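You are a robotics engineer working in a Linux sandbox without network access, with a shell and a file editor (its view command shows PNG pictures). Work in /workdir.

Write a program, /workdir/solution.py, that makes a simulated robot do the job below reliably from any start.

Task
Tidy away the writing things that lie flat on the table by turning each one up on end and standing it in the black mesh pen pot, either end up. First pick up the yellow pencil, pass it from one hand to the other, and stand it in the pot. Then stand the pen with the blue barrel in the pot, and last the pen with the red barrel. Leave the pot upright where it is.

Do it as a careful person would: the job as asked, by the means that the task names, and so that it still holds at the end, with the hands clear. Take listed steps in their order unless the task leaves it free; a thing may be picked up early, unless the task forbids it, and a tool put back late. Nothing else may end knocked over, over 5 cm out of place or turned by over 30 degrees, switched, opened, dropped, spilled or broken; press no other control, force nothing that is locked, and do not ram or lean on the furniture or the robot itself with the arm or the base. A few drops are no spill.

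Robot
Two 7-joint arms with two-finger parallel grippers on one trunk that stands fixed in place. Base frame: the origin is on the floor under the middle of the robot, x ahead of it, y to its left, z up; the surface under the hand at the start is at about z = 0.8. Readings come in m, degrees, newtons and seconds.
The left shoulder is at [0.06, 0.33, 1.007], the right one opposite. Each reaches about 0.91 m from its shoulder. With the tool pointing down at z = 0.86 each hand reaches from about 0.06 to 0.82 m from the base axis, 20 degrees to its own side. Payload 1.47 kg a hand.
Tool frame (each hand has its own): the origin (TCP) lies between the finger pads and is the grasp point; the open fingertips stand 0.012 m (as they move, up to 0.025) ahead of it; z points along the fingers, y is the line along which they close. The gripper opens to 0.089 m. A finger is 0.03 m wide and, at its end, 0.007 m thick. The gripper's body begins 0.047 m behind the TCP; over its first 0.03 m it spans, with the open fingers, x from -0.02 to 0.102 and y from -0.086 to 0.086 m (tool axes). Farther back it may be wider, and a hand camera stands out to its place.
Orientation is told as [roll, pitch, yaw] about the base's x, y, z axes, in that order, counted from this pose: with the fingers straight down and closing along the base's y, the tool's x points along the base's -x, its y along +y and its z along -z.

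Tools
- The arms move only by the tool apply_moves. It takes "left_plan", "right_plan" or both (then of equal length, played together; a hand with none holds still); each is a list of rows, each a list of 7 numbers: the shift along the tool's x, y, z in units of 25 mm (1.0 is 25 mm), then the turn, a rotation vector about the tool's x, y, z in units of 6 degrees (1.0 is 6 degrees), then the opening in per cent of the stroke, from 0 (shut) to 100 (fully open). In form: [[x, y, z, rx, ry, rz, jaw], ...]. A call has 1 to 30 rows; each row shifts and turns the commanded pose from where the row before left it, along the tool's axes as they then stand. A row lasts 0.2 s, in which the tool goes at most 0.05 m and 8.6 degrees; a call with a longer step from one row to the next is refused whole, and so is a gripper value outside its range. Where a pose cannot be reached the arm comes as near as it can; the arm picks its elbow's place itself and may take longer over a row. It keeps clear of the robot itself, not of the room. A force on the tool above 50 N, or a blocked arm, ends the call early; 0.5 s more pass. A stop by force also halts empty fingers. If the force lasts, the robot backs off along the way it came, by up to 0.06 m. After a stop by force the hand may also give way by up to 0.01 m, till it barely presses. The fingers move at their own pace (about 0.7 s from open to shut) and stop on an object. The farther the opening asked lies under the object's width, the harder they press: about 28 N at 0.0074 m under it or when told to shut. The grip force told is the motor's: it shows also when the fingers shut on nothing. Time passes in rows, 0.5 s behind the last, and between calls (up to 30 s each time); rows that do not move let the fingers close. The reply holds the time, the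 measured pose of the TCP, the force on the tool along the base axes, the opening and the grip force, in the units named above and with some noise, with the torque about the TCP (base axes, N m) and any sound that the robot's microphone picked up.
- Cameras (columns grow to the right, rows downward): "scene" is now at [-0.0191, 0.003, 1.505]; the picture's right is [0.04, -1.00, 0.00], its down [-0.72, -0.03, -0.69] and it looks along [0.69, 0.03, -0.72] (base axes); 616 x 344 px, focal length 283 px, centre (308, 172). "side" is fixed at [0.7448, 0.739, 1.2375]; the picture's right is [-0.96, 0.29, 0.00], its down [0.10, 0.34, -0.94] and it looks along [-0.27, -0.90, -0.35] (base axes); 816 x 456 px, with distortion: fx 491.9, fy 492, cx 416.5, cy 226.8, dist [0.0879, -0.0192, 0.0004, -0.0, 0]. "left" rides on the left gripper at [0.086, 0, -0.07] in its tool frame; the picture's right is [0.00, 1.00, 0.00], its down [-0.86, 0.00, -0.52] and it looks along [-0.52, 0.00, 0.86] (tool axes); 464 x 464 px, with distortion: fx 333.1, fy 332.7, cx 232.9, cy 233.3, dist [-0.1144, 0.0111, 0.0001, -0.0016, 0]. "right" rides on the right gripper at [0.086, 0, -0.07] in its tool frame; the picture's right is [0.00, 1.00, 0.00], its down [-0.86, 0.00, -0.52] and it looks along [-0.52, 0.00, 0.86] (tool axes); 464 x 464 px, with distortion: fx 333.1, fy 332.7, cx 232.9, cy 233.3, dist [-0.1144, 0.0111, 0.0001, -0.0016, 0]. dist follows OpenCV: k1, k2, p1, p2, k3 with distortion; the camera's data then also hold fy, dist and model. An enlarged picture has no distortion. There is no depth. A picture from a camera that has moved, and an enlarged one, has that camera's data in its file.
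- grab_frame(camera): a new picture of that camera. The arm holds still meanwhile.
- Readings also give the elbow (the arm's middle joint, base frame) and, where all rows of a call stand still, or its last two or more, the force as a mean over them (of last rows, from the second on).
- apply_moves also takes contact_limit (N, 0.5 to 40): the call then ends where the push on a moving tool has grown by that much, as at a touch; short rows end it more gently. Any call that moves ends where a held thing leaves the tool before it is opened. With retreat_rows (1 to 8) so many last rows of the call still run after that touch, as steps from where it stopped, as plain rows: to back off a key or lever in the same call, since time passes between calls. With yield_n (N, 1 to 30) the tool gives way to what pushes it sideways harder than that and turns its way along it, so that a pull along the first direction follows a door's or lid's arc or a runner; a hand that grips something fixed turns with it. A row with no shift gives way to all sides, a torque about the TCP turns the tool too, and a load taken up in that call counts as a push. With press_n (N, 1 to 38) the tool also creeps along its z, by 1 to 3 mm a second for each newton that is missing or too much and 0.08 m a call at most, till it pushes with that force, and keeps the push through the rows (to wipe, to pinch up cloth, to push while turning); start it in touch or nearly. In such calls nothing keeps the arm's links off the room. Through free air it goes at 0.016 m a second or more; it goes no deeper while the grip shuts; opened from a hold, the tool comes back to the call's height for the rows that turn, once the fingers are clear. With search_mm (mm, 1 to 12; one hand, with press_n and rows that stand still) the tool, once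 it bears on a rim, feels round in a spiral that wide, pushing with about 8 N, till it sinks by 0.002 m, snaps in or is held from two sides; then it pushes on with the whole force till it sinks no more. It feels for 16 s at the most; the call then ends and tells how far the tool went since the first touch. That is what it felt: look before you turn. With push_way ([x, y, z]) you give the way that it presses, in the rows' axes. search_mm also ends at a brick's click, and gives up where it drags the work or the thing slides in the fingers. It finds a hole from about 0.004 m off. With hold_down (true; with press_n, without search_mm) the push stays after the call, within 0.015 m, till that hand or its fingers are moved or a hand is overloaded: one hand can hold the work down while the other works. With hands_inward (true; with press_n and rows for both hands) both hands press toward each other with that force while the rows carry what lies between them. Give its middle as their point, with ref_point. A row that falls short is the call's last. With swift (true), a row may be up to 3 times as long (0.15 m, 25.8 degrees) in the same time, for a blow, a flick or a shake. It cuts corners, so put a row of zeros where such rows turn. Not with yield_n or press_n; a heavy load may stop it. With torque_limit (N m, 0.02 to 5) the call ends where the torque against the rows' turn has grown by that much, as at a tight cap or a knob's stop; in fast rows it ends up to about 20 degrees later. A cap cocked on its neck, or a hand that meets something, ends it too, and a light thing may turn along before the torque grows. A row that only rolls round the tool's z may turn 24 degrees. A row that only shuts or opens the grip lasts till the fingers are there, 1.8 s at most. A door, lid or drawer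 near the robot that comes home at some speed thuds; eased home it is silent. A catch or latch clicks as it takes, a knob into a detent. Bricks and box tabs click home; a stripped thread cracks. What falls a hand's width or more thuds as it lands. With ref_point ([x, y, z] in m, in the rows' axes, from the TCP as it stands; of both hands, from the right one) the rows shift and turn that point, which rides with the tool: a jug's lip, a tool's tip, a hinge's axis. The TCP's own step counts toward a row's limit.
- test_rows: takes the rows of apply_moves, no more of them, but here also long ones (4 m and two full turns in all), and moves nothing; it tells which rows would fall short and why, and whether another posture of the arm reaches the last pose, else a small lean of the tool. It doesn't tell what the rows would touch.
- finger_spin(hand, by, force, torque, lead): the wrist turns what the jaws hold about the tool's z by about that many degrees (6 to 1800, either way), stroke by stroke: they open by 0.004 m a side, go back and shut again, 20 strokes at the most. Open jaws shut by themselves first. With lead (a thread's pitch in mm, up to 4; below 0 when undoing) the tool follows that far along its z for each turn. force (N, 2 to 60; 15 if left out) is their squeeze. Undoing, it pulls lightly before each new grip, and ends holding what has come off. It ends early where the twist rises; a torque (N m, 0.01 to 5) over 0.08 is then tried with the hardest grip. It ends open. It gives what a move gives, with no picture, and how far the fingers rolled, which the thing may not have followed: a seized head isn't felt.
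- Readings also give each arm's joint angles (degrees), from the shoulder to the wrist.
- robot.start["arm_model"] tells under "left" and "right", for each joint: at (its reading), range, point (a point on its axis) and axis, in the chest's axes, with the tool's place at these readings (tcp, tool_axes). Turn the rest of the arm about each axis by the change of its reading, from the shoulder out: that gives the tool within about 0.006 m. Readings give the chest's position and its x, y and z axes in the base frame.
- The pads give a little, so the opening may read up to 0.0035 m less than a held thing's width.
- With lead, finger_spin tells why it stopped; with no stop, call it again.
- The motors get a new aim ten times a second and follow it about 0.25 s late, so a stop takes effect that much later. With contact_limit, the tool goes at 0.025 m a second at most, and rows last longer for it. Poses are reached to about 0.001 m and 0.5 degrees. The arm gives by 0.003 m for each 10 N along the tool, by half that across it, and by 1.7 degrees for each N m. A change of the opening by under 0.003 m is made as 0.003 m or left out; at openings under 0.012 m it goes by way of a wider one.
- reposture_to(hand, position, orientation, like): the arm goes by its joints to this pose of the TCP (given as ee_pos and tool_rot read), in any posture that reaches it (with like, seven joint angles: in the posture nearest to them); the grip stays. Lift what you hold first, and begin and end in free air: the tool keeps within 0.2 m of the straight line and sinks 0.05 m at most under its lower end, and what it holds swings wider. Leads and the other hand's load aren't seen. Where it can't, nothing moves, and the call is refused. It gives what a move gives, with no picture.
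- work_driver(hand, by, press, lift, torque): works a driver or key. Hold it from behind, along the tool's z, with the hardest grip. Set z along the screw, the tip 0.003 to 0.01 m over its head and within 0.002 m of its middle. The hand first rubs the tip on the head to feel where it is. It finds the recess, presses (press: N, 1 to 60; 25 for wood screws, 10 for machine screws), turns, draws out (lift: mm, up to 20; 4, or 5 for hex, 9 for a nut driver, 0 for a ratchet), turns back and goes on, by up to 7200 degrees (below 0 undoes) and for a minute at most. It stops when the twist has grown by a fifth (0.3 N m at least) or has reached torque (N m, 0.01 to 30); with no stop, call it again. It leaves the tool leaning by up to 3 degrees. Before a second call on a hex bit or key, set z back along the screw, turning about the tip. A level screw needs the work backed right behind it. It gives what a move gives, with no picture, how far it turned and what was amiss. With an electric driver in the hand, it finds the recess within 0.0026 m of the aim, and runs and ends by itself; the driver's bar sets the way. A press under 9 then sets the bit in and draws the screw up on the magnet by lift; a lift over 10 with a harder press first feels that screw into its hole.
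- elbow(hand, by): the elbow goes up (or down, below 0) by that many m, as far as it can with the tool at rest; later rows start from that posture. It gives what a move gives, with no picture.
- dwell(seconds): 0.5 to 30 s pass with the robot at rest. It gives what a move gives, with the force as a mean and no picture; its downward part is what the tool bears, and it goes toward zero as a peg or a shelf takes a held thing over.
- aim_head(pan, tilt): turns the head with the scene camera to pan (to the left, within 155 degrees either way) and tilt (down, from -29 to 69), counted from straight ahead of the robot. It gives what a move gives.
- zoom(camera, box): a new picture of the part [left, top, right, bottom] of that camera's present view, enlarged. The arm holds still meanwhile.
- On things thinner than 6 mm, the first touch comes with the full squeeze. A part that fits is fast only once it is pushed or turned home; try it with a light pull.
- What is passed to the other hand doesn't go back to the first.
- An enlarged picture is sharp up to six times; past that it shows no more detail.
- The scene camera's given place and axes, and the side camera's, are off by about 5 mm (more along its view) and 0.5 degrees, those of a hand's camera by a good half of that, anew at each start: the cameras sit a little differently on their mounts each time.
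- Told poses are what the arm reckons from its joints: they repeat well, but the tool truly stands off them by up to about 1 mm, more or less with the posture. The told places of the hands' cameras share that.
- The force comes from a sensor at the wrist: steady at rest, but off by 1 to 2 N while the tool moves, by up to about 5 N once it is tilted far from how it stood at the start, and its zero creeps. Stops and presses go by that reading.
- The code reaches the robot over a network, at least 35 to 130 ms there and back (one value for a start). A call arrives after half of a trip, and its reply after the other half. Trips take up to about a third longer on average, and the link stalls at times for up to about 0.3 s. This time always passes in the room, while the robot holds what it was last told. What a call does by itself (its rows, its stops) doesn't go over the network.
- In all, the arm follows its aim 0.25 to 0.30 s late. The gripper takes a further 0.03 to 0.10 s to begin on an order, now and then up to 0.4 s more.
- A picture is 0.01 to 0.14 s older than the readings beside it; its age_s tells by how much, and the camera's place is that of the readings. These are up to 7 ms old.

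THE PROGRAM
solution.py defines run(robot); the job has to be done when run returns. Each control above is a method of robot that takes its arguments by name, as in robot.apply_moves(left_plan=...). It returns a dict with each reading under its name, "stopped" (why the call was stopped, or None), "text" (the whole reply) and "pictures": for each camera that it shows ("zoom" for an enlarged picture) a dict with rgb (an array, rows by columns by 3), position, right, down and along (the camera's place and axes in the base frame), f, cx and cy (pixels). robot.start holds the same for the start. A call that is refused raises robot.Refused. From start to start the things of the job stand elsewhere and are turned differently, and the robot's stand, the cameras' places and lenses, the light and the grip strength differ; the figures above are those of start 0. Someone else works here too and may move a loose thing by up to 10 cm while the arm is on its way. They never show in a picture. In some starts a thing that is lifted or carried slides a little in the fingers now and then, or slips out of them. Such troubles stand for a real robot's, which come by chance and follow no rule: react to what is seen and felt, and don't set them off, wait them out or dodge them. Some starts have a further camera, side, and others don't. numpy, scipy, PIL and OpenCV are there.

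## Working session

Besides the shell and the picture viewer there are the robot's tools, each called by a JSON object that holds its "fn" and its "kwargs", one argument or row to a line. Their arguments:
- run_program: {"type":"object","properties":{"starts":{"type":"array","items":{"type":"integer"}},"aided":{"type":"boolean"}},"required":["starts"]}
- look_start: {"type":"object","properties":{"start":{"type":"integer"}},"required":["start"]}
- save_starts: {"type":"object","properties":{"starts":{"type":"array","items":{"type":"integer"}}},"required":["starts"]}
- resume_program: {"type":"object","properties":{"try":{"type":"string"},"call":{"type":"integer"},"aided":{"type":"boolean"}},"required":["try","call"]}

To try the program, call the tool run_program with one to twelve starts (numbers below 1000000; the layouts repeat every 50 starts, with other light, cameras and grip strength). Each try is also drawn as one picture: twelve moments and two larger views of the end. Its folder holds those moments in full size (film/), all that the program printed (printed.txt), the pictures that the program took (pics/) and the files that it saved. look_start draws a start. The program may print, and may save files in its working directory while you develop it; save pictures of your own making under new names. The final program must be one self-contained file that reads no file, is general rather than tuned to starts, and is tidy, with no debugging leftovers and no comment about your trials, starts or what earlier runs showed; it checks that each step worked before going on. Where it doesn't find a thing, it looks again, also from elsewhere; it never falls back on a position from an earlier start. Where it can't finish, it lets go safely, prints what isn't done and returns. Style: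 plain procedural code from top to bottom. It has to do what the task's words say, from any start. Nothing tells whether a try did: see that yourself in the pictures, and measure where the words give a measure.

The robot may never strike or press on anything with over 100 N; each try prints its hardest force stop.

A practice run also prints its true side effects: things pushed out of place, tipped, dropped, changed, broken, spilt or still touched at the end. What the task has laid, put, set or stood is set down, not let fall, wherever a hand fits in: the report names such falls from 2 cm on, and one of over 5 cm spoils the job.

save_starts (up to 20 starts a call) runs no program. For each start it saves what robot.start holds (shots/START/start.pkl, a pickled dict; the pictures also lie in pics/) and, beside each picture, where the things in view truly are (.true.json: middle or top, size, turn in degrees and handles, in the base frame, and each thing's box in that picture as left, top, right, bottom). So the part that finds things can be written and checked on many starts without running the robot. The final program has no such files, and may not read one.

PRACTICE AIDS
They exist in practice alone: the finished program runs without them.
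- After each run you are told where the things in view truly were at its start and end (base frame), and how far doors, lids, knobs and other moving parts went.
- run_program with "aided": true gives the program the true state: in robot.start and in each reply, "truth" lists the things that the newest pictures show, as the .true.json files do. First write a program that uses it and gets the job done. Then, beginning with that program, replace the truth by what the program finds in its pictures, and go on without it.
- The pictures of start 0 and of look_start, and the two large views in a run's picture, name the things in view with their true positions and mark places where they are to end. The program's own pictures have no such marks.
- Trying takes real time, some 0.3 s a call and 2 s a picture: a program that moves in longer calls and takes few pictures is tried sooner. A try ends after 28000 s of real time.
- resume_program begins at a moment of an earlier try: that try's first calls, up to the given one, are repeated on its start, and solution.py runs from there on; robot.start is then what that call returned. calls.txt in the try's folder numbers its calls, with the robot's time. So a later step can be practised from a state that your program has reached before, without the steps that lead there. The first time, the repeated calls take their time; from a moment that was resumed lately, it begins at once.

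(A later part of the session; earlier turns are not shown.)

```bash
cd /workdir && sed -n 480,920p solution.py
```

```text
    return tcps[:, None] + turned(tools[:, None], points)


def fixed_distance(job, points):
    """Distance from the points to the pot's wall and to the boxes."""
    offset = points - job["pot"]
    distances = [np.hypot(np.linalg.norm(offset[..., :2], axis=-1) - POT_RADIUS,
                          np.maximum(offset[..., 2] - POT_HEIGHT, 0)) - 0.002]
    margin = job["margin"] * np.clip(offset[..., 2] / 0.08, 0.1, 1)
    for low, high in DESK_ENDS + job["boxes"]:
        outside = np.maximum(low - points, points - high)
        distances.append(np.linalg.norm(np.maximum(outside, 0), axis=-1) + np.minimum(outside.max(axis=-1), 0) - margin)
    return np.min(distances, axis=0)


def closer(job):
    """The job with half the margin round the boxes, for when nothing else will do."""
    return {**job, "margin": BOX_MARGIN / 2}


def distance_to(name, middle, way, points):
    """Distance from the points to one stick."""
    nearest = middle + np.clip((points - middle) @ way, *STICKS[name]["ends"])[..., None] * way
    return np.linalg.norm(points - nearest, axis=-1) - STICKS[name]["radius"]


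def stick_distance(job, points, but=None):
    """Distance from the points to the sticks that are not in a hand."""
    poses = {**job["lying"], **job["standing"]}
    distances = [distance_to(name, *pose, points) for name, pose in poses.items() if name != but]
    return np.min([np.ones(points.shape[:-1]), *distances], axis=0)


def free_distance(job, points, but=None):
    """Distance from the points to the nearest thing on the table."""
    return np.minimum(fixed_distance(job, points), stick_distance(job, points, but))


def assess(job, hand, tcps, tools, opening, held=None, but=None, in_transit=False):
    """For rows of tool poses: the arm's strain (inf: impossible), and the room round it and its load.

    In transit, the fingers keep off the table too, and everything keeps off the other hand."""
    joints, strain = postures(job, hand, tcps, tools)
    balls = hand_balls(opening, held)
    points = arm_frames(job, hand, joints)[0]
    forearm = points[:, None, 5] + np.linspace(0, 0.6, 4)[:, None] * (points[:, None, 3] - points[:, None, 5])
    centres = np.concatenate([carried(balls[:, :3], tcps, tools), forearm], axis=1)
    radii = np.append(balls[:, 3], [0.06] * 4)
    over_table = np.where((radii > 0.02) | in_transit, centres[..., 2] - TABLE_Z, np.inf)
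    distances = np.minimum(fixed_distance(job, centres), over_table)
    if in_transit:
        other = OTHER[hand]
        tcp, tool = pose_of(job, other)
        balls = hand_balls(job["now"][other + "_gripper_width"], job["held"].get(other))
        gaps = np.linalg.norm(centres[:, :, None] - tcp - balls[:, :3] @ tool.T, axis=-1) - balls[:, 3]
        distances = np.minimum(distances, gaps.min(axis=-1))
    room = (distances - radii).min(axis=1)
    return (np.where(room > 0.001, strain, np.inf),
            np.minimum(room, (stick_distance(job, centres, but) - radii).min(axis=1)))


def path_cost(job, hand, tcps, tools, offsets, opening, held=None, but=None):
    """The cost of each pose together with its way in, which leads through the offsets."""
    stations = np.concatenate([tcps + offset for offset in offsets])
    strain, room = assess(job, hand, stations, np.tile(tools, (len(offsets), 1, 1)), opening, held, but)
    return strain.reshape(len(offsets), -1).max(axis=0) + tightness(room.reshape(len(offsets), -1).min(axis=0))


def tightness(room):
    """The cost of having only so much room."""
    return 8 * np.exp(-room / 0.008)


def spots_along(*corners):
    """Points about 3 cm apart along a line with corners, without its first."""
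    return [spot for a, b in zip(corners, corners[1:])
            for spot in np.linspace(a, b, 1 + int(np.ceil(np.linalg.norm(b - a) / 0.03)))[1:]]


def plan_route(job, hand, tcp, tool):
    """The (TCP, axes) stations of the best way to a pose; none if every way is blocked or out of reach.

    Near either end, a way may be as tight as that end is."""
    start, start_tool = pose_of(job, hand)
    joints = np.array(job["now"][hand + "_joint angles"])
    (goal,), (goal_strain,) = postures(job, hand, tcp[None], tool[None])
    if not np.isfinite(goal_strain):
        return []
    count = 3 + int(max(np.linalg.norm(tcp - start) / 0.03, np.abs(goal - joints)[4:].max() / 7))
    turning = arm_frames(job, hand, np.linspace(joints, goal, count))[3]
    turning[-1] = tool
    load = job["now"][hand + "_gripper_width"], job["held"].get(hand)
    ways = []
    for height, front in every(TABLE_Z + np.array([0, 0.15, 0.22, 0.3, 0.38]), (1.0, 0.68, 0.6, 0.52)):
        raised = [np.maximum(end, [-1, -1, height]) for end in (start, tcp)]
        drawn = [np.minimum(end, [front, 1, 2]) for end in raised]
        stations = ([(spot, start_tool) for spot in (start, *spots_along(start, raised[0], drawn[0]))]
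                    + list(zip(np.linspace(*drawn, count), turning))[1:]
                    + [(spot, tool) for spot in spots_along(drawn[1], raised[1], tcp)])
        tcps, tools = (np.array(part) for part in zip(*stations))
        strain, room = assess(job, hand, tcps[1:], tools[1:], *load, in_transit=True)
        cost = (4 * np.exp(-room / 0.012).sum() + np.minimum(strain, 30).max() / 3
                + 2 * np.linalg.norm(np.diff(tcps, axis=0), axis=1).sum())
        ways.append((cost, tcps, tools))
    for _, tcps, tools in sorted(ways, key=lambda way: way[0]):
        room = assess(closer(job), hand, tcps, tools, *load, in_transit=True)[1]
        near_start, near_goal = (np.linalg.norm(tcps - end, axis=1) < 0.07 for end in (start, tcp))
        clear = room + 0.002 > np.minimum(near_start * min(room[0], 0), near_goal * min(room[-1], 0))
        in_reach = np.isfinite(postures(job, hand, tcps, tools)[1])
        if clear.all() and in_reach[in_reach.argmax():].all():
            return list(zip(tcps, tools))[1:]
    return []


# ---------------------------------------------------------------- choosing poses

def stick_frames(ahead, away):
    """Tool axes of an untilted hand: x along the stick's long part, z away from the hand."""
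    ahead, away = np.broadcast_arrays(ahead, away)
    return np.stack([ahead, np.cross(away, ahead), away], axis=-1)


def grip_points(tilts, depths):
    """Where a stick's axis crosses the pads (tool frame), so deep behind their foremost corner."""
    angles = np.radians(tilts)
    return np.stack([depths * np.sin(angles) - FINGER_HALF * np.clip(tilts / 15, -1, 1),
                     0 * angles, FINGER_END - depths * np.cos(angles)], axis=-1)


def in_tool(name, middle, way, tcp, tool):
    """A stick as a hand at this pose holds it: its name, and its pose in the tool frame."""
    return name, (middle - tcp) @ tool, way @ tool


def long_part(held):
    """Of a held stick: the hand's tilt against it, and its far end in the tool frame."""
    name, middle, way = held
    back, point = (middle + end * way for end in STICKS[name]["ends"])
    foot, ahead = (point, way) if way @ [1, 0, 1] > 0 else (back, -way)
    return np.degrees(np.arctan2(ahead[2], ahead[0])), foot


def changing(job, hand, tools):
    """A small cost for turning the hand, so that a second look does not upset a good choice."""
    return np.minimum(turn_needed(job, hand, tools) / 30, 1.0)


def plan_stand(job, hand, held):
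    """The best pose to stand a held stick in the pot. Early sticks lean away, out of the later ones' way."""
    tilt, foot = long_part(held)
    heading, bearing, setting, gap = every(SIDE[hand] * np.arange(-45, 91, 15), np.arange(0, 360, 30),
                                           range(len(SETTINGS)), SET_GAPS).T
    at_floor, at_rim, price = SETTINGS[setting.astype(int)].T
    forward, outward = level(np.radians(heading)), level(np.radians(bearing))
    rising = unit((at_rim - at_floor)[:, None] * outward + (POT_HEIGHT - POT_FLOOR) * UP)
    frames = stick_frames(-rising, unit(np.cross(rising, np.cross(forward, rising))))
    tools = frames @ turn("y", tilt)
    spots = at_floor[:, None] * outward + (POT_FLOOR + gap)[:, None] * UP
    tcps = job["pot"] + spots - tools @ foot
    heights = np.linspace(0, HOVER, 5)[:, None] * UP
    body = carried(stick_points(*held), tcps, tools)
    room = stick_distance(job, body[:, :, None] + np.linspace(0, HOVER, 12)[:, None] * UP).min(axis=(1, 2))
    to_come = len(STICKS) - 1 - len(job["standing"])
    cost = path_cost(job, hand, tcps, tools, heights, SET_OPENING) + 0.5 * tightness(room - STICKS[held[0]]["radius"])
    cost += price + 200 * (gap - SET_GAPS[0]) + 0.4 * to_come ** 2 * (1 - outward[:, 0]) + changing(job, hand, tools)
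    cost += 3 * (fixed_distance(job, job["pot"] + 0.06 * outward + 0.15 * UP) < 0)
    for spot in job["blocked"]:
        cost += 4 * np.exp(-np.linalg.norm(spots - spot, axis=1) / 0.012)
    best = cost.argmin()
    return {"cost": cost[best], "spot": spots[best], "frame": frames[best]}


def plan_grasp(job, hand, name, middle, way, tilt_costs, anyhow=False):
    """The best grip on a lying stick. With anyhow, it need only serve to shift it along the table."""
    stick = STICKS[name]
    rolls = (-8, -4, 0, 4, 8) if anyhow else (-4, 0, 4)
    inward = np.arange(-0.01, 0.1, 0.015) if anyhow else (0,)
    sign, tilt, roll, inward = every((1, -1), list(tilt_costs), rolls, inward).T
    places = np.where(sign > 0, *stick["holds"]) + sign * inward
    tools = stick_frames(sign[:, None] * way, -UP) @ turn("x", roll) @ turn("y", tilt)
    plans = []
    for play, price in ((0.018, 0.0), (0.010, 0.5)):
        opening = 2 * stick["radius"] + 0.002 + play
        depths = stick["radius"] - (opening / 2 + FINGER_THICK) * np.abs(np.sin(np.radians(roll)))
        tcps = middle + places[:, None] * way - turned(tools, grip_points(tilt, depths))
        cost = path_cost(job, hand, tcps, tools, np.outer((0, 0.03, 0.06, 0.1, 0.14), UP), opening, but=name)
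        cost += np.array([tilt_costs[t] for t in tilt]) + price + 0.3 * (sign < 0) + changing(job, hand, tools)
        cost += 6 * (1 - depths / stick["radius"])
        best = cost.argmin()
        plans.append({"cost": cost[best], "hand": hand, "tcp": tcps[best], "tool": tools[best],
                      "opening": opening, "kind": "shift" if anyhow else "grip", "way_out": UP,
                      "held": in_tool(name, middle, way, tcps[best], tools[best])})
    return cheapest(plans)


def plan_rake(job, hand, name, middle, way, picker):
    """The best way to draw a stick sideways to where the picker can grip it, with one finger set down behind it."""
    stroke, heading, tilt, place, behind = every(RAKE_STROKES, np.arange(0, 360, 15), RAKE_TILTS,
                                                 (-0.045, 0, 0.045), (0.011, 0.015, 0.019, 0.023)).T
    strokes = stroke[:, None] * np.cross(UP, way)
    pulls = unit(strokes)
    tools = turn("z", heading) @ stick_frames(way, -UP) @ turn("y", tilt)
    far_pad = -np.sign(np.sum(tools[:, :, 1] * pulls, axis=1) + 1e-6) * RAKE_OPENING / 2
    corners = grip_points(tilt, 0.003) + np.outer(far_pad, [0, 1, 0])
    touches = middle + place[:, None] * way
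    tcps = touches - STICKS[name]["radius"] * UP - behind[:, None] * pulls - turned(tools, corners)
    balls = hand_balls(RAKE_OPENING)
    play = (distance_to(name, middle, way, carried(balls[:, :3], tcps, tools)) - balls[:, 3]).min(axis=1)
    gain = crowding(job, picker, name, touches) - crowding(job, picker, name, touches + strokes)
    ways_out = tools[:, :, 2] / tools[:, 2:, 2]
    overhang = np.maximum(np.sum(ways_out * pulls, axis=1), 0)
    cost = 3 - gain + 3 * overhang ** 2 + 10 * np.abs(place) + changing(job, hand, tools)
    cost += np.where((play > 0.003) & (gain > 0), 0.2 * tightness(play), np.inf)
    fit = np.isfinite(cost)
    offsets = [0.06 * ways_out[fit], 0, strokes[fit] / 2, strokes[fit] + 0.015 * pulls[fit]]
    cost[fit] += path_cost(job, hand, tcps[fit], tools[fit], offsets, RAKE_OPENING, but=name)
    best = cost.argmin()
    return {"cost": cost[best], "hand": hand, "tcp": tcps[best], "tool": tools[best], "opening": RAKE_OPENING,
            "kind": "rake", "way_out": ways_out[best], "stroke": strokes[best]}


def crowding(job, hand, name, spots):
    """How bad these spots are for gripping a stick: hemmed in, or too far from or near to the arm."""
    reach = np.linalg.norm((spots - job["arms"][hand]["point"][0])[..., :2], axis=-1)
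    return 40 * (np.maximum(0.1 - free_distance(job, spots, name), 0)
                 + np.maximum(reach - 0.62, 0) + np.maximum(0.45 - spots[..., 0], 0))


def plan_lay(job, hand):
    """The pose that lays the held stick down in the open, where it is easy to grip anew."""
    held = name, middle, _ = job["held"][hand]
    x, y, heading = every(np.arange(0.48, 0.7, 0.05), SIDE[hand] * np.arange(-0.05, 0.26, 0.05),
                          np.arange(0, 360, 30)).T
    middles = np.column_stack([x, y, 0 * x + TABLE_Z + STICKS[name]["radius"]])
    frames = stick_frames(level(np.radians(heading)), -UP)
    tools = frames @ turn("y", long_part(held)[0])
    tcps = middles - tools @ middle
    later = []
    for flip in (0, 180):
        flipped = frames @ turn("z", flip)
        at_end = middles - 0.05 * flipped[:, :, 0] + 0.025 * UP
        later.append(path_cost(job, hand, at_end, flipped @ turn("y", 35), [0], LAY_OPENING))
    cost = path_cost(job, hand, tcps, tools, [0, 0.05 * UP], LAY_OPENING, held) + np.min(later, axis=0)
    cost += 5 * np.linalg.norm(tcps - pose_of(job, hand)[0], axis=1) + turn_needed(job, hand, tools) / 90
    cost += crowding(job, hand, name, stick_points(name, middles, frames[:, :, 0])).max(axis=1)
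    best = cost.argmin()
    return tcps[best], tools[best]


def plan_view(job, hand, target):
    """A pose from which the hand's camera looks steeply down at a point from close by."""
    heading, tilt, distance = every(np.arange(0, 360, 20), (-40, -25, -12, 0, 15, 30), (0.28, 0.35, 0.45)).T
    tools = stick_frames(level(np.radians(heading)), -UP) @ turn("y", tilt)
    tcps = target - turned(tools, CAMERA_PLACE + distance[:, None] * CAMERA_CLEAR_VIEW)
    strain, room = assess(job, hand, tcps, tools, STROKE)
    slant = np.linalg.norm((tools @ CAMERA_CLEAR_VIEW)[:, :2], axis=1)
    cost = (strain + tightness(room - 0.02) + 10 * distance + 4 * slant + turn_needed(job, hand, tools) / 180
            + 2 * np.linalg.norm(tcps - pose_of(job, hand)[0], axis=1))
    best = cost.argmin()
    return {"cost": cost[best], "hand": hand, "tcp": tcps[best], "tool": tools[best]}


def cheapest(plans):
    return min(plans, key=lambda plan: plan["cost"])


def standing_costs(job, hands, name):
    """For each hand and each tilt of its grip, how much harder it is to stand the stick than at best."""
    costs = {hand: {} for hand in hands}
    for hand, tilt in itertools.product(hands, TILTS):
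        way = turn("y", -tilt)[:, 0]
        middle = grip_points(tilt, STICKS[name]["radius"]) - STICKS[name]["holds"][0] * way
        costs[hand][tilt] = TILTS[tilt] + min(plan_stand(job, hand, (name, middle, way))["cost"], 50)
    least = min(min(by_tilt.values()) for by_tilt in costs.values())
    return {hand: {tilt: cost - least for tilt, cost in by_tilt.items()} for hand, by_tilt in costs.items()}


def taking_pose(name, middle, way, giver_tcp, giver_tool, tilts):
    """The pose that takes a stick by the end which the other hand leaves free, pads parallel to its pads."""
    toward = np.sign(np.sum((giver_tcp - middle) * way, axis=-1))
    ahead = toward[..., None] * way
    tools = stick_frames(ahead, np.cross(giver_tool[..., 1], ahead)) @ turn("y", tilts)
    places = np.where(toward > 0, *STICKS[name]["holds"])
    return middle + places[..., None] * way - turned(tools, grip_points(tilts, TAKE_DEPTH)), tools


def plan_pass(job, giver, tilt_costs):
    """Where the giving hand offers its stick, and at which tilt the other hand takes it."""
    held = name, middle, way = job["held"][giver]
    x, y, z, heading, tilt = every((0.48, 0.56), (-0.15, 0, 0.15), TABLE_Z + np.array([0.08, 0.16]),
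                                   -SIDE[giver] * np.array([70, 90, 110]), list(tilt_costs)).T
    middles = np.column_stack([x, y, z])
    tools = stick_frames(level(np.radians(heading)), -UP) @ turn("y", long_part(held)[0])
    tcps = middles - tools @ middle
    taker_tcps, taker_tools = taking_pose(name, middles, tools @ way, tcps, tools, tilt)
    balls = hand_balls(TAKE_OPENING)
    between = carried(balls[:, :3], tcps, tools)[:, None] - carried(balls[:, :3], taker_tcps, taker_tools)[:, :, None]
    room = (np.linalg.norm(between, axis=-1) - balls[:, 3] - balls[:, 3, None]).min(axis=(1, 2))
    cost = (path_cost(job, giver, tcps, tools, [0, -0.06 * tools[:, :, 2]], TAKE_OPENING, held)
            + path_cost(job, OTHER[giver], taker_tcps, taker_tools, [0, -0.06 * taker_tools[:, :, 2]], TAKE_OPENING)
            + tightness(room) + np.array([tilt_costs[t] for t in tilt]) + 5 * (z - TABLE_Z) + np.abs(y)
            + np.exp(-free_distance(job, stick_points(name, middles, tools @ way) * [1, 1, 0]
                                    + TABLE_Z * UP).min(axis=1) / 0.04))
    best = cost.argmin()
    return {"cost": cost[best], "tcp": tcps[best], "tool": tools[best], "tilt": tilt[best]}


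# ---------------------------------------------------------------- moving

def move(job, hand, stations, opening=None, step=0.035, rest=1, **options):
    """Lead a hand straight through (TCP, axes) stations. False if it was stopped, fell short or lost its load."""
    if opening is not None:
        job["opening"][hand] = opening
    jaw = 100 * job["opening"][hand] / STROKE
    tcp, tool = pose_of(job, hand)
    rows, aims = [], []
    for next_tcp, next_tool in stations:
        twist = Rotation.from_matrix(tool.T @ next_tool).as_rotvec(degrees=True)
        count = int(np.ceil(max(np.linalg.norm(next_tcp - tcp) / step, np.linalg.norm(twist) / 8) - 1e-6))
        for spot in np.linspace(tcp, next_tcp, count + 1)[1:]:
            rows.append([*((spot - tcp) @ tool / 0.025), *(twist / count / 6), jaw])
            tcp, tool = spot, tool @ Rotation.from_rotvec(twist / count, degrees=True).as_matrix()
            aims.append((tcp, tool))
    rows += [[0, 0, 0, 0, 0, 0, jaw]] * rest
    aims += [(tcp, tool)] * rest
    for first in range(0, len(rows), 30):
        plan = np.array(rows[first:first + 30]).tolist()
        job["now"] = job["robot"].apply_moves(**{hand + "_plan": plan}, **options)
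        if lost_load(job, hand) or job["now"]["stopped"] or not is_at(job, hand, *aims[first + len(plan) - 1], 0.02, 5):
            return False
    return True


def is_at(job, hand, tcp, tool, distance, angle):
    """Whether a hand stands within a distance and an angle of a pose."""
    return np.linalg.norm(pose_of(job, hand)[0] - tcp) < distance and turn_needed(job, hand, tool) < angle


def shift(job, hand, by, **options):
    tcp, tool = pose_of(job, hand)
    return move(job, hand, [(tcp + by, tool)], **options)


def set_fingers(job, hand, opening):
    move(job, hand, [], opening, rest=3)


def grips(job, hand, name):
    """Whether the fingers stand about as far apart as the stick is thick."""
    return -0.005 < job["now"][hand + "_gripper_width"] - 2 * STICKS[name]["radius"] < 0.007


def lost_load(job, hand):
    """Whether a stick has just slipped out of this hand, which is then noted as empty."""
    lost = hand in job["held"] and not grips(job, hand, job["held"][hand][0])
    if lost:
        print(f"The {job['held'].pop(hand)[0]} slipped out of the {hand} hand.")
    return lost


def travel(job, hand, tcp, tool, opening=None):
    """Bring a hand to a pose, starting from a good posture. True if it got there."""
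    return unwind(job, hand) and route(job, hand, tcp, tool, opening)


def unwind(job, hand):
    """If the shoulder has worked round toward its stop, take up the planned posture again in free air.

    False if the hand lost its load meanwhile."""
    tcp, tool = pose_of(job, hand)
    free = np.array([np.clip(tcp[0], 0.45, 0.52), tcp[1], max(tcp[2], TABLE_Z + 0.28)])
    (planned, like), _ = postures(job, hand, np.array([tcp, free]), np.array([tool, tool]))
    loaded = hand in job["held"]
    if not -120 < job["now"][hand + "_joint angles"][0] - planned[0] < 60 and route(job, hand, free, tool):
        orientation = Rotation.from_matrix(tool @ TOOL_DOWN).as_euler("xyz", degrees=True)
        try:
            job["now"] = job["robot"].reposture_to(hand=hand, position=free.tolist(),
                                                   orientation=orientation.tolist(), like=like.tolist())
        except job["robot"].Refused as refusal:
            print(f"The {hand} arm keeps its posture: {refusal}")
        lost_load(job, hand)
    return loaded == (hand in job["held"])


def route(job, hand, tcp, tool, opening=None):
    """Bring a hand to a pose by a way that keeps clear of things. True if it got there.

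    The fingers narrow before the way and widen after it. A pose that the hand did not get to
    is noted, so that later plans avoid it."""
    if opening is not None and opening < job["opening"][hand]:
        set_fingers(job, hand, opening)
    stations = plan_route(job, hand, tcp, tool)
    loaded = hand in job["held"]
    if stations:
        move(job, hand, stations)
    if loaded and hand not in job["held"]:
        return False
    if not is_at(job, hand, tcp, tool, 0.015, 4):
        job["missed"][hand].append((tcp, tool))
        return False
    if opening is not None and opening > job["opening"][hand]:
        set_fingers(job, hand, opening)
    return True


def park(job, hand):
    """Bring an empty hand high to its own side, out of the way, with its camera on the air over the pot."""
    home = np.array([0.56, SIDE[hand] * 0.55, TABLE_Z + 0.36])
    sight = unit(np.minimum(job["pot"], [0.85, 1, 1]) + (HOVER + 0.07) * UP - home)
    tool = stick_frames(unit(np.cross(sight, np.cross(sight, UP))), sight) @ turn("y", CAMERA_TILT)
    tcp = home - tool @ CAMERA_PLACE
    if not is_at(job, hand, tcp, tool, 0.02, 3):
        travel(job, hand, tcp, tool, STROKE)


def feel_down(job, hand, tcp, tool, way_out=UP):
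    """Lower the fingertips till they touch the table at this pose. False if they meet something else."""
    for height, step in ((0.014, 0.005), (0.003, 0.002), (-0.006, 0.001)):
        if not move(job, hand, [(tcp + height * way_out, tool)], step=step, contact_limit=3):
            break
    return pose_of(job, hand)[0][2] - tcp[2] < 0.003


# ---------------------------------------------------------------- looking

def hand_view(job, hand, share=1.0):
    """A picture from a hand's camera: the middle of its view, so large a share of its width."""
    half = np.array(job["robot"].start["pictures"][hand]["rgb"].shape[1::-1]) / 2
    box = [int(edge) for edge in (*(half - share * half), *(half + share * half))]
    view = with_layers(job["robot"].zoom(camera=hand, box=box)["pictures"]["zoom"])
    view["position"] = view["position"] + pose_of(job, hand)[1] @ job["shift"][hand]
    return view


def scene_view(job, target, half_width):
    """An enlarged picture from the head that shows so much to each side of a point."""
    scene = job["scene"]
    size = np.array(scene["rgb"].shape[1::-1])
    half = size * min(0.5, half_width * scene["f"] / ((target - scene["position"]) @ scene["along"]) / size[0])
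    centre = np.clip(project(scene, target - job["shift"]["scene"]), half, size - half)
    box = [int(edge) for edge in (*(centre - half), *(centre + half))]
```

```bash
cd /workdir && sed -n 920,1329p solution.py
```

```text
    box = [int(edge) for edge in (*(centre - half), *(centre + half))]
    view = with_layers(job["robot"].zoom(camera="scene", box=box)["pictures"]["zoom"])
    view["position"] = view["position"] + job["shift"]["scene"]
    return view


def bring_camera(job, target, hands=tuple(SIDE)):
    """Bring the camera of the hand that gets there best over a point. Returns that hand."""
    plan = cheapest([plan_view(job, hand, target) for hand in hands])
    park(job, OTHER[plan["hand"]])
    travel(job, plan["hand"], plan["tcp"], plan["tool"], STROKE)
    calibrate(job, plan["hand"])
    return plan["hand"]


def table_views(job):
    """Pictures of the table, one by one: from the head, again with the arms aside, then from the hands."""
    for arms_aside in (False, True):
        if arms_aside:
            park(job, "left")
            park(job, "right")
        for x, y in itertools.product((0.68, 0.42), (0.0, 0.28, -0.28)):
            yield scene_view(job, np.array([x, y, TABLE_Z]), 0.32)
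    for hand in ("right", "left"):
        for x, y in ((0.5, 0.05), (0.72, 0.05), (0.72, 0.35), (0.5, 0.35)):
            yield hand_view(job, bring_camera(job, np.array([x, SIDE[hand] * y, TABLE_Z + 0.05]), [hand]))


def calibrate(job, hand):
    """Find where an open hand's camera truly sits, unless an earlier picture has shown the fingers clearly."""
    if job["clearness"][hand] < 0.6:
        shift_found, clearness = camera_shift(hand_view(job, hand), *pose_of(job, hand))
        if clearness > job["clearness"][hand]:
            job["shift"][hand], job["clearness"][hand] = job["shift"][hand] + shift_found, clearness


def survey(job):
    """Line the hands' cameras up with the arms, and find the lid and the pot."""
    job["now"] = job["robot"].aim_head(pan=5, tilt=48)
    job["scene"] = job["robot"].grab_frame(camera="scene")["pictures"]["scene"]
    for hand in SIDE:
        calibrate(job, hand)
        park(job, hand)
    job["boxes"] = find_lid(scene_view(job, np.array([0.8, 0.0, TABLE_Z + 0.1]), 0.55))
    seek_pot(job)


def seek_pot(job):
    """Find the pot, and line the head's camera up by it. Returns the hand that is over it, and its picture."""
    for view in table_views(job):
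        rough = find_pot(view)
        if rough is None:
            continue
        job["pot"], target = rough, rough + POT_HEIGHT / 2 * UP
        from_head = find_pot(scene_view(job, target, 0.18), rough, 0.04)
        hand = bring_camera(job, target)
        from_above = hand_view(job, hand)
        pot = find_pot(from_above, rough, 0.12)
        if pot is None:
            continue
        job["pot"] = pot
        if from_head is not None and np.linalg.norm(pot - from_head) < 0.035:
            job["shift"]["scene"] = job["shift"]["scene"] + pot - from_head
            job["boxes"] = [box + pot - from_head for box in job["boxes"]]
        return hand, from_above
    raise RuntimeError("no upright pen pot was found")


def note_pot(job, pot):
    """Note the pot's place; what stands in it goes along."""
    job["standing"] = {name: (middle + pot - job["pot"], way) for name, (middle, way) in job["standing"].items()}
    job["pot"] = pot


def pot_has_moved(job, side_view):
    """Whether a picture from the parked hand clearly shows the pot at a new place, which is then noted."""
    pot = find_pot(side_view, job["pot"], 0.12, least=0.7)
    moved = pot is not None and np.linalg.norm(pot - job["pot"]) > 0.025
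    if moved:
        note_pot(job, pot)
    return moved


def look_into_pot(job, hands=tuple(SIDE), least=0.33):
    """Note what stands in the pot, and how: seen from above by one hand, from afar by the other and the head.

    A stick that has not been seen there before has to show at least so well."""
    hand = bring_camera(job, job["pot"] + 0.07 * UP, hands)
    from_above = hand_view(job, hand)
    pot = find_pot(from_above, job["pot"], 0.12)
    if pot is None:
        job["standing"] = {}
        hand, from_above = seek_pot(job)
    else:
        note_pot(job, pot)
    views = [from_above, hand_view(job, OTHER[hand], 0.55), scene_view(job, job["pot"] + 0.07 * UP, 0.18)]
    for view in views[1:]:
        pot = find_pot(view, job["pot"], 0.015)
        if pot is not None:
            view["position"] = view["position"] + job["pot"] - pot
    poses = {name: find_standing(views, name, job["pot"], 0.12 if name in job["standing"] else least)
             for name in job["lifted"]}
    job["standing"] = {name: pose for name, pose in poses.items() if pose is not None}
    job["lying"] = {name: pose for name, pose in job["lying"].items() if name not in job["standing"]}


def locate(job, name):
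    """Find a stick on the table, noting where the others lie; failing that, in the pot, even if partly hidden."""
    job["lying"].pop(name, None)
    if any(name in note_lying(job, view) for view in table_views(job)):
        return
    for hand in SIDE:
        look_into_pot(job, [hand], least=0.2)
        if name in job["standing"]:
            return
    raise RuntimeError(f"the {name} was not found")


def note_lying(job, view):
    """Note the sticks that a picture shows lying beside the pot; return their names."""
    poses = {name: find_lying(view, name) for name in STICKS if name not in job["standing"]}
    poses = {name: pose for name, pose in poses.items() if pose is not None
             and np.linalg.norm(stick_points(name, *pose) - job["pot"], axis=1).min() > POT_RADIUS - 0.003}
    job["lying"].update(poses)
    return list(poses)


def check_hold(job, hand, view, side_views=()):
    """Note how the stick now sits in the hand. False if it cannot be seen there."""
    held = find_held(view, job["as gripped"], *pose_of(job, hand), side_views)
    if held is not None:
        job["held"][hand] = held
    return held is not None


# ---------------------------------------------------------------- the steps of the job

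def choose_pick(job, name, hands, tilt_costs):
    """A grip that serves for the next step; failing that, a way to bring the stick into the open.

    A hand that has no tilt costs must not take the stick, but may draw it toward the other."""
    pose = job["lying"][name]
    pickers = [hand for hand in hands if hand in tilt_costs]
    plans = [plan_grasp(job, hand, name, *pose, tilt_costs[hand]) for hand in pickers]
    if all(plan["cost"] > DETOUR_COST for plan in plans):
        any_tilt = dict.fromkeys((-30, -15, 0, 15, 30, 45), 0.0)
        detours = [plan_grasp(job, hand, name, *pose, any_tilt, anyhow=True) for hand in pickers]
        detours += [plan_rake(job, hand, name, *pose, hand) for hand in pickers]
        plans += [{**plan, "cost": plan["cost"] + DETOUR_COST} for plan in detours]
    if all(np.isinf(plan["cost"]) for plan in plans):
        plans += [plan_rake(closer(job), hand, name, *pose, hand if hand in pickers else OTHER[hand]) for hand in hands]
    return cheapest(plans)


def note_miss(job, hand):
    """Note that the hand's present pose was of no use, so that later plans prefer others."""
    job["missed"][hand].append(pose_of(job, hand))


def hover_over(job, name, plan, tilt_costs):
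    """Bring a hand over a stick, till its own picture shows the stick where the plan has it. The plan, or None."""
    hand = plan["hand"]
    for _ in range(4):
        if not travel(job, hand, plan["tcp"] + 0.06 * plan["way_out"], plan["tool"], plan["opening"]):
            return None
        if name not in note_lying(job, hand_view(job, hand)):
            note_miss(job, hand)
            if name in job["lifted"]:
                look_into_pot(job, [hand])
            return None
        earlier, plan = plan, choose_pick(job, name, [hand], tilt_costs)
        if not np.isfinite(plan["cost"]):
            note_miss(job, hand)
            return None
        if np.linalg.norm(plan["tcp"] - earlier["tcp"]) < 0.015 and turn_needed(job, hand, plan["tool"]) < 8:
            return plan
    return None


def rake(job, hand, plan):
    """With the fingertips on the table, draw the stick along it and rise again."""
    shift(job, hand, 0.0012 * UP)
    shift(job, hand, plan["stroke"], step=0.005, contact_limit=8)
    shift(job, hand, 0.06 * plan["way_out"])


def grip_and_lift(job, hand, name, plan):
    """With the fingertips on the table, close them on the stick and lift it. True if it came along."""
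    shift(job, hand, 0.0006 * UP)
    set_fingers(job, hand, 0)
    caught = grips(job, hand, name)
    if caught and plan["kind"] == "grip":
        caught = find_held(hand_view(job, hand), plan["held"], *pose_of(job, hand)) is not None
    if not caught:
        note_miss(job, hand)
        set_fingers(job, hand, plan["opening"])
        shift(job, hand, 0.06 * UP)
        return False
    job["held"][hand] = job["as gripped"] = plan["held"]
    job["lifted"].add(name)
    del job["lying"][name]
    return shift(job, hand, 0.06 * UP, step=0.015)


def pick_up(job, name, hands, to_pass):
    """One try at lifting a stick with one of these hands. It may also end with the stick lying in a better place."""
    tilt_costs = standing_costs(job, hands, name)
    if to_pass:
        tilt_costs = {hand: {tilt: TILTS[tilt] + min(tilt_costs[OTHER[hand]].values()) for tilt in TILTS}
                      for hand in hands}
    plan = choose_pick(job, name, SIDE, tilt_costs)
    if not np.isfinite(plan["cost"]):
        raise RuntimeError(f"the {name} lies where no hand can get at it")
    hand = plan["hand"]
    park(job, OTHER[hand])
    plan = hover_over(job, name, plan, tilt_costs)
    if plan is None:
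        return
    if not (move(job, hand, [(plan["tcp"] + 0.04 * plan["way_out"], plan["tool"])], plan["opening"], step=0.015)
            and feel_down(job, hand, plan["tcp"], plan["tool"], plan["way_out"])):
        note_miss(job, hand)
        shift(job, hand, 0.06 * plan["way_out"])
    elif plan["kind"] == "rake":
        rake(job, hand, plan)
    elif grip_and_lift(job, hand, name, plan) and plan["kind"] == "shift":
        lay_down(job, hand)


def release_on_table(job, hand):
    job["held"].pop(hand, None)
    set_fingers(job, hand, LAY_OPENING)
    shift(job, hand, 0.06 * UP)


def lay_down(job, hand):
    """Lay the held stick on the table, in the open, and let go."""
    tcp, tool = plan_lay(job, hand)
    if travel(job, hand, tcp + 0.05 * UP, tool):
        feel_down(job, hand, tcp, tool)
        release_on_table(job, hand)


def offered(job, giver, tilt):
    """The giver's stick (name and pose in the base frame), and the pose in which the other hand takes it."""
    tcp, tool = pose_of(job, giver)
    name, middle, way = job["held"][giver]
    stick = name, tcp + tool @ middle, tool @ way
    return stick, *taking_pose(*stick, tcp, tool, tilt)


def pass_over(job, giver, name):
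    """Pass the held stick to the other hand. True once that hand alone has had it."""
    taker = OTHER[giver]
    in_view = check_hold(job, giver, hand_view(job, giver))
    plan = plan_pass(job, giver, standing_costs(job, [taker], name)[taker])
    if not in_view or not np.isfinite(plan["cost"]):
        lay_down(job, giver)
        return False
    if not travel(job, giver, plan["tcp"], plan["tool"]):
        return False
    (_, middle, _), tcp, tool = offered(job, giver, plan["tilt"])
    if not travel(job, taker, tcp - 0.06 * tool[:, 2], tool, TAKE_OPENING):
        return False
    if not check_hold(job, giver, hand_view(job, giver), [scene_view(job, middle, 0.14)]):
        return False

    stick, tcp, tool = offered(job, giver, plan["tilt"])
    if move(job, taker, [(tcp - 0.04 * tool[:, 2], tool)]):
        move(job, taker, [(tcp, tool)], step=0.005, contact_limit=5)
    if is_at(job, taker, tcp, tool, TAKE_DEPTH / 2, 4):
        set_fingers(job, taker, 0)
    if not grips(job, taker, name):
        set_fingers(job, taker, TAKE_OPENING)
        shift(job, taker, -0.06 * tool[:, 2])
        return False

    job["as gripped"] = in_tool(*stick, *pose_of(job, taker))
    job["held"] = {taker: job["as gripped"]}
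    set_fingers(job, giver, TAKE_OPENING)
    shift(job, giver, -0.06 * pose_of(job, giver)[1][:, 2])
    if not lost_load(job, taker):
        job["passed"][name] = taker
    park(job, giver)
    return name in job["passed"]


def standing_pose(job, hand, plan):
    """The pose that puts the held stick, as it now sits in the hand, where the plan has it."""
    tilt, foot = long_part(job["held"][hand])
    tool = plan["frame"] @ turn("y", tilt)
    return job["pot"] + plan["spot"] - tool @ foot, tool


def bring_over_pot(job, hand):
    """Hang the held stick over the pot, till a picture shows both where the plan needs them. The plan, or None."""
    for arrivals in range(6):
        view, side_views = hand_view(job, hand), []
        if arrivals:
            side_views = [hand_view(job, OTHER[hand], 0.4), scene_view(job, job["pot"] + (HOVER + 0.07) * UP, 0.16)]
            if pot_has_moved(job, side_views[0]):
                lay_down(job, hand)
                return None
        if not check_hold(job, hand, view, side_views):
            return None
        plan = plan_stand(job, hand, job["held"][hand])
        if not np.isfinite(plan["cost"]):
            return None
        tcp, tool = standing_pose(job, hand, plan)
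        if arrivals and is_at(job, hand, tcp + HOVER * UP, tool, 0.012, 5):
            return plan
        if not travel(job, hand, tcp + HOVER * UP, tool):
            return None
    return None


def stand_in_pot(job, hand):
    """Lower the held stick into the pot and let go just over its floor; if it does not get there, lift it again."""
    plan = bring_over_pot(job, hand)
    if plan is None:
        return
    tcp, tool = standing_pose(job, hand, plan)
    for height, step, limit in ((HOVER, 0.005, 4), (0.02, 0.005, 3), (0, 0.0015, 2)):
        if not move(job, hand, [(tcp + height * UP, tool)], step=step, contact_limit=limit):
            break
    moved = pot_has_moved(job, hand_view(job, OTHER[hand], 0.55))
    if moved or hand not in job["held"] or pose_of(job, hand)[0][2] > tcp[2] + 0.01:
        job["blocked"].append(plan["spot"])
        move(job, hand, [(tcp + HOVER * UP, tool)], step=0.01)
        if moved and hand in job["held"]:
            lay_down(job, hand)
        return
    del job["held"][hand]
    set_fingers(job, hand, SET_OPENING)
    shift(job, hand, 0.012 * UP - 0.015 * tool[:, 2], step=0.005)
    shift(job, hand, 0.06 * UP - 0.04 * tool[:, 2], step=0.02)


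def put_away(job, name):
    """Work on one stick, from whatever state it is in, till it is seen standing in the pot."""
    setbacks = 0
    for _ in range(30):
        hands = [job["passed"][name]] if name in job["passed"] else list(SIDE)
        to_pass = name == "pencil" and name not in job["passed"]
        holder = next(iter(job["held"]), None)
        if holder is None or lost_load(job, holder):
            setbacks = 0
            locate(job, name)
            if name in job["lying"]:
                pick_up(job, name, hands, to_pass)
        elif setbacks == 2:
            lay_down(job, holder)
            if not job["held"]:
                look_into_pot(job)
        elif to_pass:
            setbacks = 0 if pass_over(job, holder, name) else setbacks + 1
        else:
            stand_in_pot(job, holder)
            setbacks += 1
            if not job["held"]:
                look_into_pot(job)
        if name in job["standing"]:
            return
    raise RuntimeError(f"the {name} would not go into the pot")


def let_go(job, hand):
    """Lay down what the hand holds; if it cannot get to a good place for that, lower it where it is."""
    lay_down(job, hand)
    if hand in job["held"]:
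        shift(job, hand, (TABLE_Z - pose_of(job, hand)[0][2]) * UP, step=0.003, contact_limit=3)
        release_on_table(job, hand)


def run(robot):
    job = {
        "robot": robot,
        "arms": robot.start["arm_model"],
        "now": robot.start,                                 # the latest readings
        "opening": dict.fromkeys(SIDE, STROKE),             # as last asked of each hand
        "scene": None,                                      # the head's whole picture
        "shift": {camera: np.zeros(3) for camera in (*SIDE, "scene")},      # from each camera's told place
        "clearness": dict.fromkeys(SIDE, 0.45),             # what a new measure of that shift has to beat
        "pot": np.array([2.0, 0.0, TABLE_Z]),               # out of the way till it has been found
        "boxes": [],                                        # round tall things on the table
        "margin": BOX_MARGIN,
        "lying": {},                                        # by name, the sticks' poses on the table
        "standing": {},                                     # and in the pot
        "held": {},                                         # by hand, a stick's name and pose in the tool frame
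        "as gripped": None,                                 # the same, when the fingers closed
        "lifted": set(),
        "passed": {},                                       # by name, the hand that a stick was passed to
        "blocked": [],                                      # spots in the pot that the stick did not get down to
        "missed": {hand: [] for hand in SIDE},              # poses that were of no use
    }
    try:
        survey(job)
        for name in 2 * list(STICKS):                       # the second round is for any that came out again
            if name not in job["standing"]:
                job["blocked"], job["missed"] = [], {hand: [] for hand in SIDE}
                put_away(job, name)
    except (RuntimeError, robot.Refused) as trouble:
        print(f"Cannot go on: {trouble}.")
    for hand in list(job["held"]):
        let_go(job, hand)
    for hand in SIDE:
        park(job, hand)
    left_over = [name for name in STICKS if name not in job["standing"]]
    print("Not in the pot: " + ", ".join(left_over) if left_over else "All three stand in the pot.")
    if "pencil" not in job["passed"]:
        print("The pencil was not passed from one hand to the other.")
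```

View /workdir/runs/029_start67504/film.png

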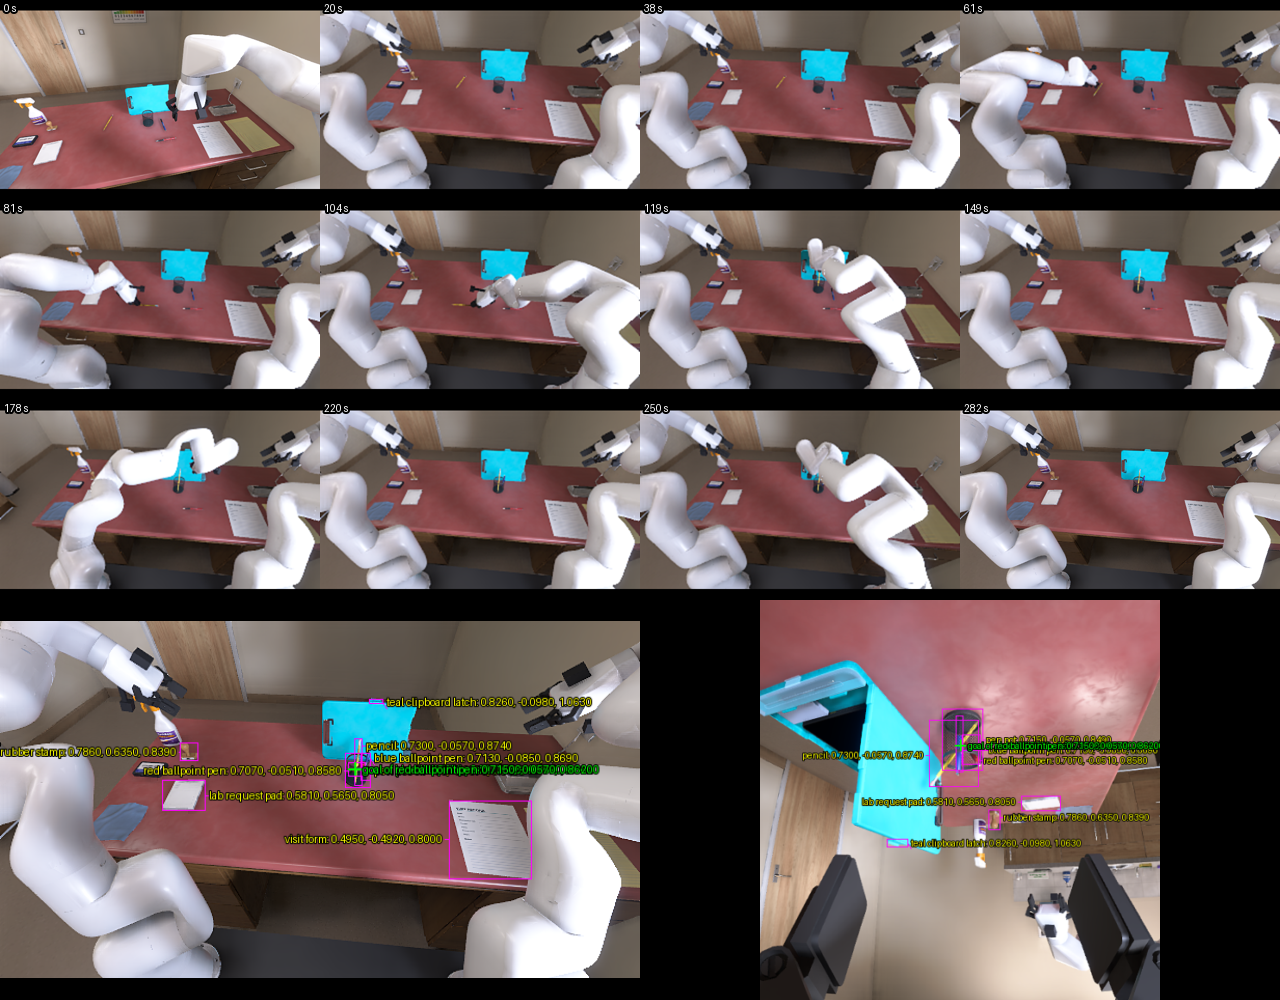

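View /workdir/runs/029_start7341/film.png

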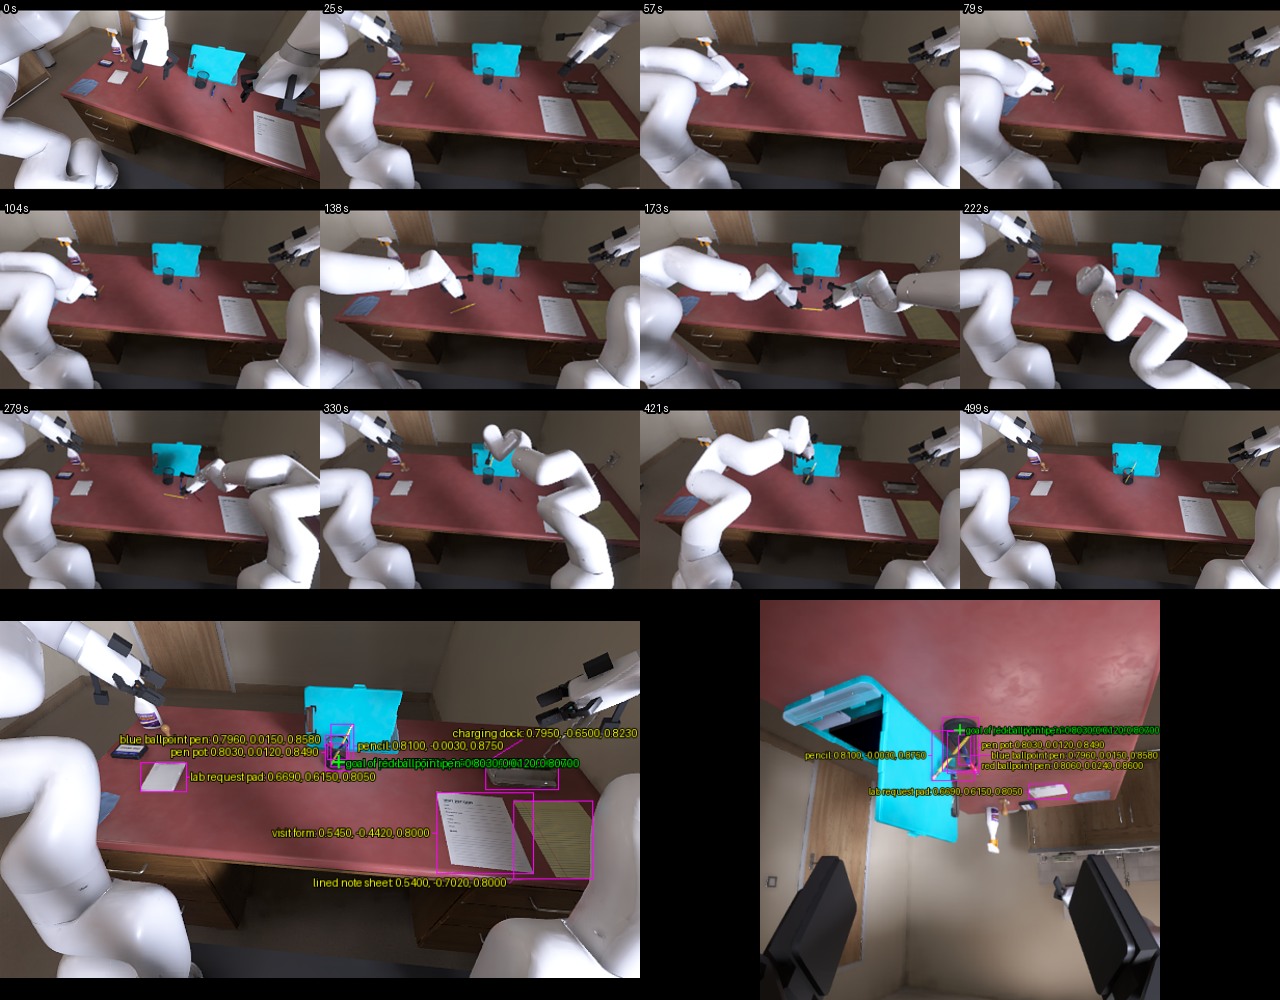

